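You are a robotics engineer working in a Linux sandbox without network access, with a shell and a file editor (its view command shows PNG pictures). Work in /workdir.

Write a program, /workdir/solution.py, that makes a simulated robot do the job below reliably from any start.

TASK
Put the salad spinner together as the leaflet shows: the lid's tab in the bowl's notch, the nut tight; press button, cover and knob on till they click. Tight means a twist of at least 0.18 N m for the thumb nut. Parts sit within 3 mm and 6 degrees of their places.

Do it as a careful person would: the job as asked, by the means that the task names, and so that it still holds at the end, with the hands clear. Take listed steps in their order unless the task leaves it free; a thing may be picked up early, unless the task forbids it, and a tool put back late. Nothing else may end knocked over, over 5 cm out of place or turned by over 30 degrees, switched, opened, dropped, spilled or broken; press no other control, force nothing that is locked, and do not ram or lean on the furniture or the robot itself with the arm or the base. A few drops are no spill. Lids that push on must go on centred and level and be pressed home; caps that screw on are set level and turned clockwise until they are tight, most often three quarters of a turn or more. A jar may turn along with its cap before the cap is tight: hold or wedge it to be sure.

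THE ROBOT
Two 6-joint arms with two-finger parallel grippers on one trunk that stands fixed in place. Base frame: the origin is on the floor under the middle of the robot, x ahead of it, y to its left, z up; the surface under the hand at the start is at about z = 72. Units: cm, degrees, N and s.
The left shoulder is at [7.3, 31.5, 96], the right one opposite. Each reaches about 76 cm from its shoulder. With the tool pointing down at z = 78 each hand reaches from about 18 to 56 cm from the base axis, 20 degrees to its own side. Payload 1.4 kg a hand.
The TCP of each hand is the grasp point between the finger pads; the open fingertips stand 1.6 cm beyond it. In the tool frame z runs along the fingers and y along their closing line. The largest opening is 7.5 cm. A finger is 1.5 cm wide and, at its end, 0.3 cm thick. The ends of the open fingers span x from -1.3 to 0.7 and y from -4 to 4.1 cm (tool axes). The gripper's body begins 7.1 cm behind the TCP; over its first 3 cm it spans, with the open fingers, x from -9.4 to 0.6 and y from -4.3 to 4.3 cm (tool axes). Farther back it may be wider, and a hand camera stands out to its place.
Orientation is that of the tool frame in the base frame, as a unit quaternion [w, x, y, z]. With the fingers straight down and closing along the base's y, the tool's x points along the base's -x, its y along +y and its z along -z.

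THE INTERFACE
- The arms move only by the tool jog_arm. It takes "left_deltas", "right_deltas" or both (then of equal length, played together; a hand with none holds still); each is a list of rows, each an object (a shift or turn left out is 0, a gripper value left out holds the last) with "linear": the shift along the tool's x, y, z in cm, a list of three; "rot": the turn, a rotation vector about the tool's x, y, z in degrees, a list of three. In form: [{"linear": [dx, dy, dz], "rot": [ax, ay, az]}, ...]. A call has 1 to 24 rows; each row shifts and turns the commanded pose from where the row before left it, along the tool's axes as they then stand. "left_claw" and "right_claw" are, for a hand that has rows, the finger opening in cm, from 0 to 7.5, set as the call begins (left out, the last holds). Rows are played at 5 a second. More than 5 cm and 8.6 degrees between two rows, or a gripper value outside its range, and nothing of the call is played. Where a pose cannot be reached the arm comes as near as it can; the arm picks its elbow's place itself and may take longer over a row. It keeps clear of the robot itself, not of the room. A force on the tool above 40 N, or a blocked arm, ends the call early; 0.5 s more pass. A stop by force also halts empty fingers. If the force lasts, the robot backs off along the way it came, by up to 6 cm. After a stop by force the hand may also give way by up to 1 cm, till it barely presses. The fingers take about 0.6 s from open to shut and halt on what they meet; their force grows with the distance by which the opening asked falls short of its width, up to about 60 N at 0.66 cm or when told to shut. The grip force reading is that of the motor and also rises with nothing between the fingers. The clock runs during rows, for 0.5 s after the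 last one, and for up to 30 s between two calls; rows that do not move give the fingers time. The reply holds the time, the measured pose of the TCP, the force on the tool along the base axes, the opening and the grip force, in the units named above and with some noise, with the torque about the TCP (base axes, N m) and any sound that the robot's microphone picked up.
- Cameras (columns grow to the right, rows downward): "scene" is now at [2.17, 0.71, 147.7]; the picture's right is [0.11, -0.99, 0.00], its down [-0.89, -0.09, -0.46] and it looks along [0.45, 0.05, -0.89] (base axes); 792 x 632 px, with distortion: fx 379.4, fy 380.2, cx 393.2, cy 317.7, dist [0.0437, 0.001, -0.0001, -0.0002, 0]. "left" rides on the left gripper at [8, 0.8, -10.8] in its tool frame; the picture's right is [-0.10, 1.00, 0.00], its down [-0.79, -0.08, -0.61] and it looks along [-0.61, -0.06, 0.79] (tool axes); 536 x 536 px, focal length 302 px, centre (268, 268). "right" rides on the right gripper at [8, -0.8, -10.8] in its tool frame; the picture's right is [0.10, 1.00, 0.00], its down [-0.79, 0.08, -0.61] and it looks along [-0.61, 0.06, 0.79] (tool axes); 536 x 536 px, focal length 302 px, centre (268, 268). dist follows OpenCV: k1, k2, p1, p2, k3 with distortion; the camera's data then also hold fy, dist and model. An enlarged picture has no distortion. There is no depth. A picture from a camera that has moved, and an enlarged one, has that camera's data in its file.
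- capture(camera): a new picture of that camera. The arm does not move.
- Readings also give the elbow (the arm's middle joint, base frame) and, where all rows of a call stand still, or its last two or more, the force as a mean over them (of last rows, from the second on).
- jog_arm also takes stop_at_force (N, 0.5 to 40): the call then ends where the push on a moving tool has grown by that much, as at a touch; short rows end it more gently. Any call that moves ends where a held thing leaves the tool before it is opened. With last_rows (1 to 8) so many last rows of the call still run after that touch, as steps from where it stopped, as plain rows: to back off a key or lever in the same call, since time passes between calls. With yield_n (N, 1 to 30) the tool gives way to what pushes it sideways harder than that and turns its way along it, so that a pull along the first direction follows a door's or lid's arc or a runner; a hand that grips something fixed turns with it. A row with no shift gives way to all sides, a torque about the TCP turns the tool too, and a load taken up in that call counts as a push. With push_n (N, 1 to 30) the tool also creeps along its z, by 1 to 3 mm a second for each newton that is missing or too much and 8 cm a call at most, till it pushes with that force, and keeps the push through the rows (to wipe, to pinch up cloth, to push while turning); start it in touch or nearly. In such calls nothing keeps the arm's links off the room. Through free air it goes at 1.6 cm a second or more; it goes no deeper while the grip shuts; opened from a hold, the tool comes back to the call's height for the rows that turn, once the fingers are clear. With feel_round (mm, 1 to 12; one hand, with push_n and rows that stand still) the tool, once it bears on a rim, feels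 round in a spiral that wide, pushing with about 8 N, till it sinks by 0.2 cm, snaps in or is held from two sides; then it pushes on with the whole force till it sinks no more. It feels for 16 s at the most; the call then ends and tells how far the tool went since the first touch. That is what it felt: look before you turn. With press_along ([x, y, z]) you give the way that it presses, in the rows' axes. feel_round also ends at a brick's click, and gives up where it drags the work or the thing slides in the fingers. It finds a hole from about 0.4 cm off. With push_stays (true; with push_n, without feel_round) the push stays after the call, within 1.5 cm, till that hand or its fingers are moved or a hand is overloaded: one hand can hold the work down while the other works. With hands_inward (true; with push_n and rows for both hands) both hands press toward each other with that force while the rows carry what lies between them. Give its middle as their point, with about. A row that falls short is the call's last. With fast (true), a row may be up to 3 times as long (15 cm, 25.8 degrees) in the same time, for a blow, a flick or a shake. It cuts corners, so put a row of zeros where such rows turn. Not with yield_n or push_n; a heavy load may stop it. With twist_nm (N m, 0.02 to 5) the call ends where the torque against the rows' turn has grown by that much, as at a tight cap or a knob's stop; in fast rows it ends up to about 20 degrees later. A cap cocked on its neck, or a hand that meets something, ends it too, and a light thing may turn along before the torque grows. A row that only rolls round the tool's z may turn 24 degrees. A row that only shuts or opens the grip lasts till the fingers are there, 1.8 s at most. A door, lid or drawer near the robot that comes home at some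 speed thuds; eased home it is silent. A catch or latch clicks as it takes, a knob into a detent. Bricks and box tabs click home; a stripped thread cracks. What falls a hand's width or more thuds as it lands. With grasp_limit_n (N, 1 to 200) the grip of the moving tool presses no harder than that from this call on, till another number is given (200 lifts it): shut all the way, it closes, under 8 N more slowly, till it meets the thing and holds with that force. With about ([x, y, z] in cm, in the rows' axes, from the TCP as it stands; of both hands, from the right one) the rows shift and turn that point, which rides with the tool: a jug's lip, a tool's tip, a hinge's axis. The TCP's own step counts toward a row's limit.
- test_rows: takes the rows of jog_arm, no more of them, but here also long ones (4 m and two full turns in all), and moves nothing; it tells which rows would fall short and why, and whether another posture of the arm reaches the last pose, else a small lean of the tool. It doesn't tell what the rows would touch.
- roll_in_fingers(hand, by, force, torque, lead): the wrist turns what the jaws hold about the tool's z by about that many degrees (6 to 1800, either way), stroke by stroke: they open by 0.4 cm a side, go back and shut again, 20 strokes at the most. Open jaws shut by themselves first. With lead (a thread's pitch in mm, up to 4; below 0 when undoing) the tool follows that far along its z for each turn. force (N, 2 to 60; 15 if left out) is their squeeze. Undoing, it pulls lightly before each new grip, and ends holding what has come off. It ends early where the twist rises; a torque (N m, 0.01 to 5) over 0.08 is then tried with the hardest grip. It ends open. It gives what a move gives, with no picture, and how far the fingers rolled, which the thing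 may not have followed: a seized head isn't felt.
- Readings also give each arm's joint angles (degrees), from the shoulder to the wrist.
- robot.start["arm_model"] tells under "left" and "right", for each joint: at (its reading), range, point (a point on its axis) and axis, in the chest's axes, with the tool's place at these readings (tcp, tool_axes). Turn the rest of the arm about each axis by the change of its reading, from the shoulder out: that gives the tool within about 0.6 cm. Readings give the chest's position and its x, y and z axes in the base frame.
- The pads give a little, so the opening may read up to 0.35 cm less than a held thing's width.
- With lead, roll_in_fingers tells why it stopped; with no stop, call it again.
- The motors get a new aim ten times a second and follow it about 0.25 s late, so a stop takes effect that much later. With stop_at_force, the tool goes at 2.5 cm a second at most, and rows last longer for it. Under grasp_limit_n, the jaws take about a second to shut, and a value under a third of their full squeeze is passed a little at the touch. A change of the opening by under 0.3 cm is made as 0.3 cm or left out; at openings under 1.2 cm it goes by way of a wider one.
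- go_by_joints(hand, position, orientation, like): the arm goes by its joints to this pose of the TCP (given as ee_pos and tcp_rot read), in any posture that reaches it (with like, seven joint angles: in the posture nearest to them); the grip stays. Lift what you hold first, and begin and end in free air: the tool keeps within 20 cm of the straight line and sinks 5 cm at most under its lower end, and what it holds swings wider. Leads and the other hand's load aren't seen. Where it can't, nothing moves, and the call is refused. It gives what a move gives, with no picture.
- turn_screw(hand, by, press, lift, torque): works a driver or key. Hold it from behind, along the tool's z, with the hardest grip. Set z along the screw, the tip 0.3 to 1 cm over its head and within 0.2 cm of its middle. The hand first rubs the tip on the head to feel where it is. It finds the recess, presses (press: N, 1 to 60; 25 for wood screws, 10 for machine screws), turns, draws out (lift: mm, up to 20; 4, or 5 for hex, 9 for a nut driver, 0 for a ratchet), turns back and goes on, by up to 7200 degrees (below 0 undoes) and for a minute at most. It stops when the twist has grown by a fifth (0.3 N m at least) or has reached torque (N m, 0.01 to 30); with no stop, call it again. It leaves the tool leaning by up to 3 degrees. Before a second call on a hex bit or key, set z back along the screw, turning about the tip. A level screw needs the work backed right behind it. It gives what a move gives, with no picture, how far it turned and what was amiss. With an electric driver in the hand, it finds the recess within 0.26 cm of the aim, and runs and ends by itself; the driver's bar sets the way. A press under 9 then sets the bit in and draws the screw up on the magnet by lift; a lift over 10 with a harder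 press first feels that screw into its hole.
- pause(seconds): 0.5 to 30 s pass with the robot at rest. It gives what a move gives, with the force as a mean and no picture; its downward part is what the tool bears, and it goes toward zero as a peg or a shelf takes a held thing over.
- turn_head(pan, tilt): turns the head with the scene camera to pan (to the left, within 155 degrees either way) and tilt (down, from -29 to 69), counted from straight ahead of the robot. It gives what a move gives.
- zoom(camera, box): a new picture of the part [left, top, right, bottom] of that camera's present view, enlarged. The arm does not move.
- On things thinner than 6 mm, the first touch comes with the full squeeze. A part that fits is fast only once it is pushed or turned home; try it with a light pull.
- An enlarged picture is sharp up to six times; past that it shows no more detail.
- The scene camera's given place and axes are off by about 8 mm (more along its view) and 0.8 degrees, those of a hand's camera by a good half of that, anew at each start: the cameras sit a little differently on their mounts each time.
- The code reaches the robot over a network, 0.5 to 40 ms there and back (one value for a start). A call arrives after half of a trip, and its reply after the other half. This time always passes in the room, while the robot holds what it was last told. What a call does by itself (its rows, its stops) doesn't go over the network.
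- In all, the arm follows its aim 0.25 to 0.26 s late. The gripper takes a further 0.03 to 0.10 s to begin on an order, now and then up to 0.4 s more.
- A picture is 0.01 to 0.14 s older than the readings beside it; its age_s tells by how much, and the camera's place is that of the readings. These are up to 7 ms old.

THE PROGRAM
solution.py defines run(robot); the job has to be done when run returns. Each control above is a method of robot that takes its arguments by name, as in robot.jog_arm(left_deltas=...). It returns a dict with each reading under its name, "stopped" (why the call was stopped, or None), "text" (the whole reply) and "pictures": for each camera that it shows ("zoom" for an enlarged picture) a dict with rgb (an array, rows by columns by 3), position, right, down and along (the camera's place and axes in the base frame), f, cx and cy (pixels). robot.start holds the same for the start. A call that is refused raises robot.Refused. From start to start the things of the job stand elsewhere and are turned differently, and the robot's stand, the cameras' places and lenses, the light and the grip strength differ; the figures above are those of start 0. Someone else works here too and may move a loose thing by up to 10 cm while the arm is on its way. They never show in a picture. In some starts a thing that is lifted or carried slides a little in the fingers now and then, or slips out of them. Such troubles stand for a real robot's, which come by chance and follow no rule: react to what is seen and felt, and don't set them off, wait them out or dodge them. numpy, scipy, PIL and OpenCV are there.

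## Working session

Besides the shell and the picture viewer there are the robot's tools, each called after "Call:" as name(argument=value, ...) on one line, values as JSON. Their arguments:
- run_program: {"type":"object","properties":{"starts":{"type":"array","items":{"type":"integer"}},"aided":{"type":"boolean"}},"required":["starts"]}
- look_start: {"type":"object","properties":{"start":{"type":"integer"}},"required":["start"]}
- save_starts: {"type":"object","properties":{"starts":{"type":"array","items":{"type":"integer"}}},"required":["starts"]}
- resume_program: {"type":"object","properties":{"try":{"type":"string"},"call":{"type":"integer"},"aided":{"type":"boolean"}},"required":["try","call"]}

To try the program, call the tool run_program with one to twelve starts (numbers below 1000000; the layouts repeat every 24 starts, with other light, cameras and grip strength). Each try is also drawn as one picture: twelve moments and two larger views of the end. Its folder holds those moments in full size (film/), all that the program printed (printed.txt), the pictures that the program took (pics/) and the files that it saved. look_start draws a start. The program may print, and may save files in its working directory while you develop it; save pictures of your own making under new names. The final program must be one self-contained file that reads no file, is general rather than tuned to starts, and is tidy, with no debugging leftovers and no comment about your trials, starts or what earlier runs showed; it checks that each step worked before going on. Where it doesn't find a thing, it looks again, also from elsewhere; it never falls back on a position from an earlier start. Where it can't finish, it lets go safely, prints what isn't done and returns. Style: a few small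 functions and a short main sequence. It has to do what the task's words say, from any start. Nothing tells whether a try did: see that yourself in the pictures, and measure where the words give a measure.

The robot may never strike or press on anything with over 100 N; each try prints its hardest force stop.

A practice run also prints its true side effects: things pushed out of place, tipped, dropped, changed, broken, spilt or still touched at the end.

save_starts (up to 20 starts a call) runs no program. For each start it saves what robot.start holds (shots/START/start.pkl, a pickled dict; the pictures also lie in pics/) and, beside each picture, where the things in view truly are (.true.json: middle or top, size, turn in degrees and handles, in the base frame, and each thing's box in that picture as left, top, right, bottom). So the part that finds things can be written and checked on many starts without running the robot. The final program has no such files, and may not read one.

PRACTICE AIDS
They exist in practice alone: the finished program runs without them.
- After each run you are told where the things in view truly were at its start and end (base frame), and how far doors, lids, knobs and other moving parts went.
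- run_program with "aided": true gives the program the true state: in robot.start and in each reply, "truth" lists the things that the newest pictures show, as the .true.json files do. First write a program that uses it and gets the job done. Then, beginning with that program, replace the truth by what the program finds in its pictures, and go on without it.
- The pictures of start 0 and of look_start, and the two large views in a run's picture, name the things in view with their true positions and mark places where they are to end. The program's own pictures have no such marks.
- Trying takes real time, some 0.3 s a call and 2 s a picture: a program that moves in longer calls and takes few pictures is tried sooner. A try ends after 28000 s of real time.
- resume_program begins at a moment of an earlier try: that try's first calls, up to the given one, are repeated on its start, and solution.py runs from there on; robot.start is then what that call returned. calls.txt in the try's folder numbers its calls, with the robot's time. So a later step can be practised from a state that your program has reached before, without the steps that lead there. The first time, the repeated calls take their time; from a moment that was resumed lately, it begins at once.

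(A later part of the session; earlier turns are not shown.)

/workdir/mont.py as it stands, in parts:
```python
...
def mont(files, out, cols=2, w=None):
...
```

```bash
cd /workdir && ls runs/077_start230/pics | sed -n 1,4p; ls runs/077_start230/pics | grep png | sed -n 215,330p | tr '\n' ' '; sed -n 500,562p runs/077_start230/calls.txt | tr '\n' ';'; ls *.py *.sh
```

```text
000_left.json
000_left.png
000_right.json
000_right.png
132_zoom.png 133_zoom.png 134_zoom.png 139_zoom.png 143_zoom.png 147_zoom.png 156_zoom.png 160_zoom.png 165_zoom.png 167_zoom.png 172_zoom.png 174_zoom.png 183_zoom.png 184_zoom.png 185_zoom.png 191_zoom.png 195_zoom.png 200_zoom.png 212_zoom.png 216_zoom.png 222_zoom.png 224_zoom.png 226_zoom.png 231_zoom.png 236_zoom.png 244_zoom.png 245_zoom.png 246_zoom.png 251_zoom.png 255_zoom.png 258_zoom.png 265_zoom.png 269_zoom.png 273_zoom.png 275_zoom.png 280_zoom.png 282_zoom.png 285_zoom.png 287_zoom.png 289_zoom.png 292_zoom.png 298_zoom.png 303_zoom.png 308_zoom.png 309_zoom.png 314_zoom.png 319_zoom.png 323_zoom.png 329_zoom.png 332_zoom.png 336_zoom.png 338_zoom.png 340_zoom.png 345_zoom.png 347_zoom.png 352_zoom.png 357_zoom.png 358_zoom.png 363_zoom.png 368_zoom.png 371_zoom.png 379_zoom.png 384_zoom.png 387_zoom.png 389_zoom.png 391_zoom.png 397_zoom.png 400_zoom.png 406_zoom.png 411_zoom.png 417_zoom.png 420_zoom.png 421_zoom.png 425_zoom.png 430_zoom.png 433_zoom.png 440_zoom.png 444_zoom.png 448_zoom.png 450_zoom.png 456_zoom.png 461_zoom.png 470_zoom.png 475_zoom.png 476_zoom.png 477_zoom.png 481_zoom.png 485_zoom.png 489_zoom.png 498_zoom.png 503_zoom.png 508_zoom.png 513_zoom.png 515_zoom.png 520_zoom.png 522_zoom.png 526_zoom.png 528_zoom.png 530_zoom.png 543_zoom.png 545_zoom.png 553_zoom.png 558_zoom.png 570_zoom.png 574_zoom.png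 575_zoom.png 580_zoom.png 584_zoom.png 587_zoom.png 593_zoom.png 597_zoom.png 601_zoom.png 605_zoom.png 607_zoom.png 609_zoom.png 614_zoom.png 500 534.7 s go_by_joints;501 534.7 s zoom;502 535.7 s go_by_joints;503 536.4 s go_by_joints;504 537.1 s go_by_joints;505 537.9 s go_by_joints;506 538.6 s go_by_joints;507 539.3 s go_by_joints;508 540.1 s go_by_joints;509 540.1 s zoom;510 541.0 s go_by_joints;511 541.8 s go_by_joints;512 542.5 s go_by_joints;513 543.2 s go_by_joints;514 543.3 s zoom;515 544.2 s go_by_joints;516 544.9 s go_by_joints;517 545.7 s go_by_joints;518 546.4 s go_by_joints;519 547.1 s go_by_joints;520 547.9 s go_by_joints;521 548.7 s go_by_joints;522 549.5 s go_by_joints;523 551.0 s jog_arm;524 551.8 s go_by_joints;525 552.5 s go_by_joints;526 552.6 s zoom;527 559.1 s jog_arm;528 559.9 s jog_arm;529 560.7 s go_by_joints;530 560.7 s zoom;531 561.5 s zoom;532 563.3 s jog_arm;533 566.2 s jog_arm;534 567.0 s go_by_joints;535 567.0 s zoom;536 570.1 s jog_arm;537 570.9 s jog_arm;538 571.6 s go_by_joints;539 571.6 s zoom;540 572.8 s go_by_joints;541 573.6 s go_by_joints;542 573.6 s zoom;543 574.8 s go_by_joints;544 575.5 s go_by_joints;545 578.1 s jog_arm;546 579.0 s jog_arm;547 579.8 s go_by_joints;548 579.8 s zoom;549 585.6 s jog_arm;550 587.8 s jog_arm;551 588.5 s go_by_joints;552 588.5 s zoom;553 590.3 s go_by_joints;554 591.1 s go_by_joints;555 591.1 s zoom;556 592.1 s go_by_joints;557 592.8 s go_by_joints;558 593.6 s go_by_joints;559 593.6 s zoom;560 594.5 s go_by_joints;561 594.5 s zoom;562 595.5 s go_by_joints;an1.py
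an10.py
an2.py
an20.py
an21.py
an22.py
an23.py
an24.py
an25.py
an26.py
an27.py
an28.py
an3.py
an30.py
an31.py
an32.py
an33.py
an34.py
an35.py
an36.py
an37.py
an38.py
an39.py
an4.py
an40.py
an41.py
an42.py
an43.sh
an44.py
an45.py
an46.py
an47.py
an48.py
an49.py
an5.py
an50.py
an51.py
an52.py
an53.py
an54.py
an6.py
an60.py
an61.py
an62.py
an63.py
an64.py
an65.py
an66.py
an67.py
an68.py
an69.py
an7.py
an70.py
an71.py
an72.py
an73.py
an74.py
an75.py
an76.py
an77.py
an78.py
an79.py
an8.py
an80.py
an81.py
an9.py
build.py
calib.py
calib2.py
calib3.py
calib_f.py
dev.py
e50.py
e51.py
e52.py
e53.py
ed.py
final_062.py
final_077.py
lg.sh
lint.py
mont.py
mv.py
plot.py
sheet.py
show.py
sm.sh
solution.py
```

```bash
cd /workdir && cat mont.py; cat show.py; python - <<'E'
import os,re
d='runs/077_start230/pics'
fs=sorted([f for f in os.listdir(d) if f.endswith('.png')],key=lambda f:int(f.split('_')[0]))
print([f for f in fs if 500<int(f.split('_')[0])<700])
E
cat runs/077_start230/pics/574_zoom.json
```

```text
import sys, cv2, numpy as np
def mont(files, out, cols=2, w=None):
    ims=[cv2.imread(f) if isinstance(f,str) else f for f in files]
    if w: ims=[cv2.resize(i,(w,int(i.shape[0]*w/i.shape[1])),interpolation=cv2.INTER_AREA) for i in ims]
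    H=max(i.shape[0] for i in ims); W=max(i.shape[1] for i in ims)
    rows=(len(ims)+cols-1)//cols
    M=np.zeros((rows*H,cols*W,3),np.uint8)
    for k,i in enumerate(ims):
        M[k//cols*H:k//cols*H+i.shape[0],k%cols*W:k%cols*W+i.shape[1]]=i
    cv2.imwrite(out,M)
if __name__=='__main__':
    mont(sys.argv[4:],sys.argv[1],int(sys.argv[2]),int(sys.argv[3]) or None)
"""python show.py RUN pattern|from-to [cols] [size]: montage of annotated views"""
import sys,glob,cv2,re
from mont import mont
run=glob.glob(f'/workdir/runs/{sys.argv[1]}*')[0]; fs=[]
for pat in sys.argv[2].split(','):
    m=re.fullmatch(r'(\d+)(?:-(\d+))?',pat)
    fs+=[f for f in sorted(glob.glob(run+'/v*.jpg')) if (int(m[1])<=int(f.split('/')[-1][1:5])<=int(m[2] or m[1]) if m else pat in f.split('/')[-1])]
cols=int(sys.argv[3]) if len(sys.argv)>3 else 4; size=int(sys.argv[4]) if len(sys.argv)>4 else 400
n=cols*(1600//size) if len(sys.argv)<6 else int(sys.argv[5])
if len(fs)>n: fs=[fs[round(i*(len(fs)-1)/(n-1))] for i in range(n)]
ims=[cv2.imread(f) for f in fs]; ims=[cv2.resize(i,None,fx=size/i.shape[1],fy=size/i.shape[1],interpolation=cv2.INTER_AREA) for i in ims]
ims=[cv2.copyMakeBorder(i,0,size-i.shape[0],0,0,0) for i in ims]
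mont(ims,'/workdir/v/a.png',cols); print(len(fs))
['503_zoom.png', '508_zoom.png', '513_zoom.png', '515_zoom.png', '520_zoom.png', '522_zoom.png', '526_zoom.png', '528_zoom.png', '530_zoom.png', '543_zoom.png', '545_zoom.png', '553_zoom.png', '558_zoom.png', '570_zoom.png', '574_zoom.png', '575_zoom.png', '580_zoom.png', '584_zoom.png', '587_zoom.png', '593_zoom.png', '597_zoom.png', '601_zoom.png', '605_zoom.png', '607_zoom.png', '609_zoom.png', '614_zoom.png', '619_zoom.png', '624_zoom.png', '627_zoom.png', '628_zoom.png', '633_zoom.png', '637_zoom.png', '640_zoom.png', '646_zoom.png', '650_zoom.png', '653_zoom.png', '655_zoom.png', '657_zoom.png', '662_zoom.png', '667_zoom.png', '673_zoom.png', '676_zoom.png', '677_zoom.png', '678_zoom.png', '682_zoom.png', '685_zoom.png', '686_zoom.png', '687_zoom.png', '692_zoom.png', '695_zoom.png', '696_zoom.png', '697_zoom.png', '698_zoom.png', '699_zoom.png']
{"position": [2.98, 0.01, 148.45], "right": [0.0004, -1.0, 0.0], "down": [-0.8378, -0.0004, -0.5459], "along": [0.5459, 0.0002, -0.8378], "f": 1912.5, "cx": 133.7, "cy": 479.0, "age_s": 0.044}
```

```bash
cd /workdir && cat > pc.py <<'E'
"""python pc.py RUNDIR from to [cols] [size]: montage of the program's pictures between two calls"""
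import sys,os,cv2,numpy as np
from mont import mont
d=sys.argv[1]; a,b=int(sys.argv[2]),int(sys.argv[3]); cols=int(sys.argv[4]) if len(sys.argv)>4 else 5; size=int(sys.argv[5]) if len(sys.argv)>5 else 320
calls=[l.split() for l in open(d+'/calls.txt')]
z=[c for c in calls if c[3] in('zoom',)]
fs=sorted([f for f in os.listdir(d+'/pics') if f.endswith('zoom.png')],key=lambda f:int(f.split('_')[0]))
print(len(z),len(fs))
ims=[]
for c,f in zip(z,fs):
    if a<=int(c[0])<=b:
        i=cv2.imread(d+'/pics/'+f); i=cv2.resize(i,None,fx=size/i.shape[1],fy=size/i.shape[1],interpolation=cv2.INTER_AREA)
        i=cv2.copyMakeBorder(i,0,size-i.shape[0],0,0,0)
        cv2.putText(i,f'{c[0]} {c[1]}s {f[:-9]}',(4,16),0,0.5,(0,255,255),1); ims.append(i)
mont(ims,'/workdir/v/a.png',cols); print(len(ims))
E
python pc.py runs/077_start230 500 650 6 260
```

```text
570 570
44
```

View /workdir/v/a.png

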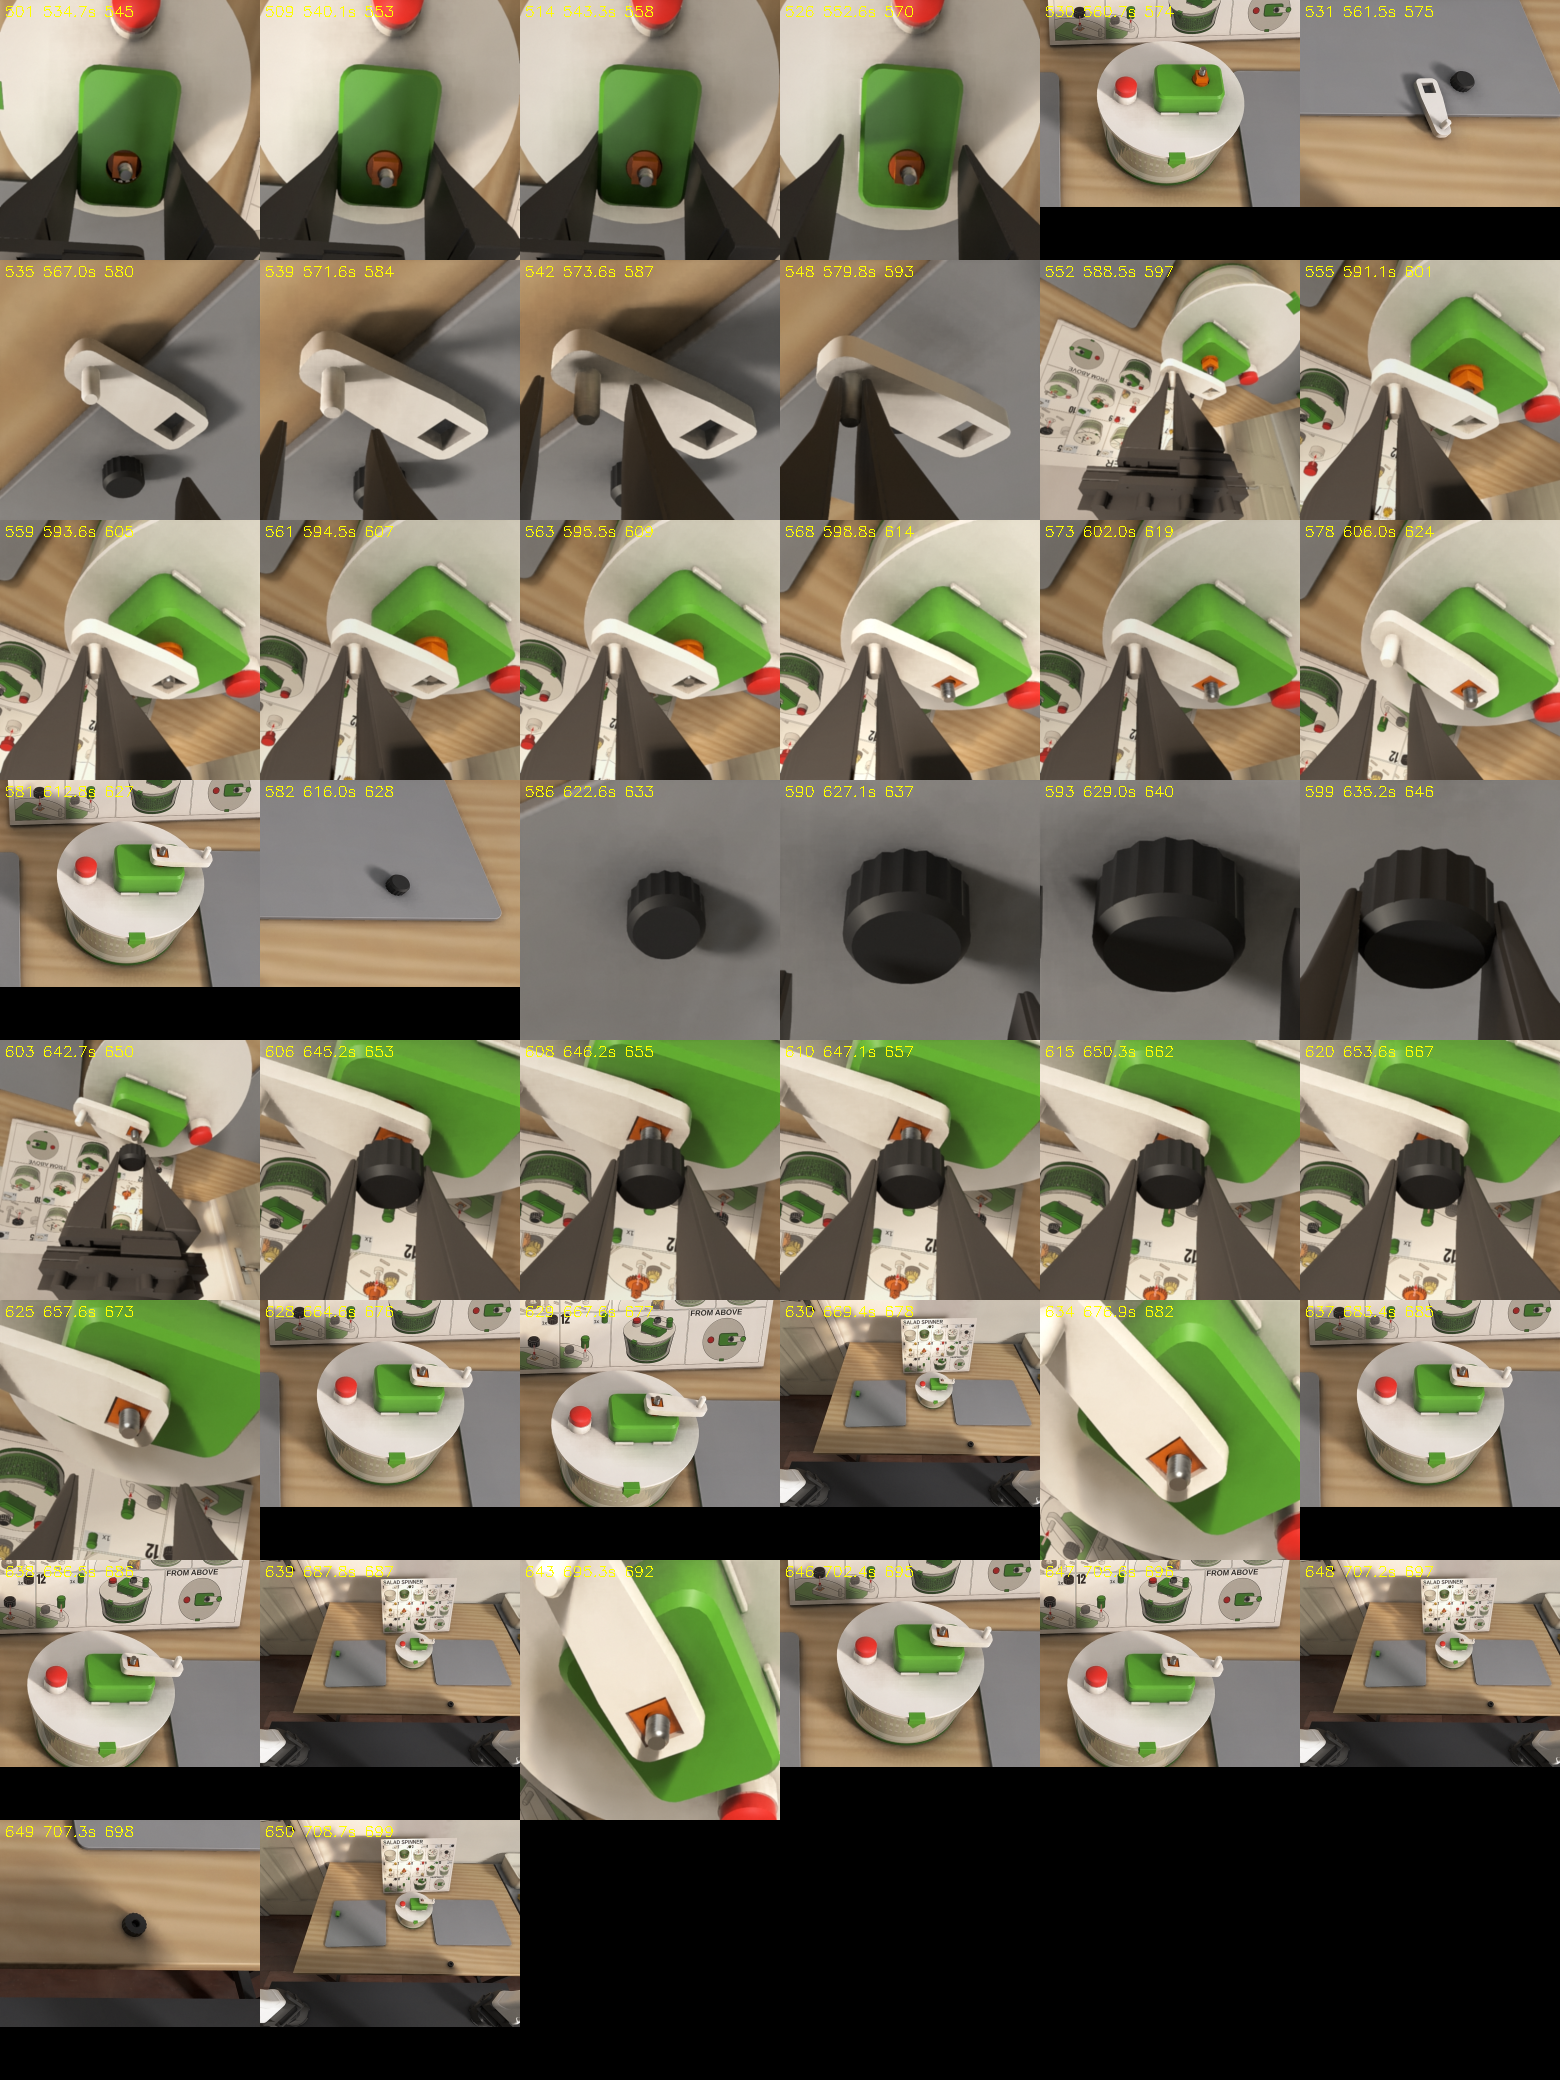

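```bash
cd /workdir && python pc.py runs/077_start230 606 626 3 536 && cp v/a.png v/b.png && python pc.py runs/077_start230 648 720 6 260
```

```text
570 570
6
570 570
49
```

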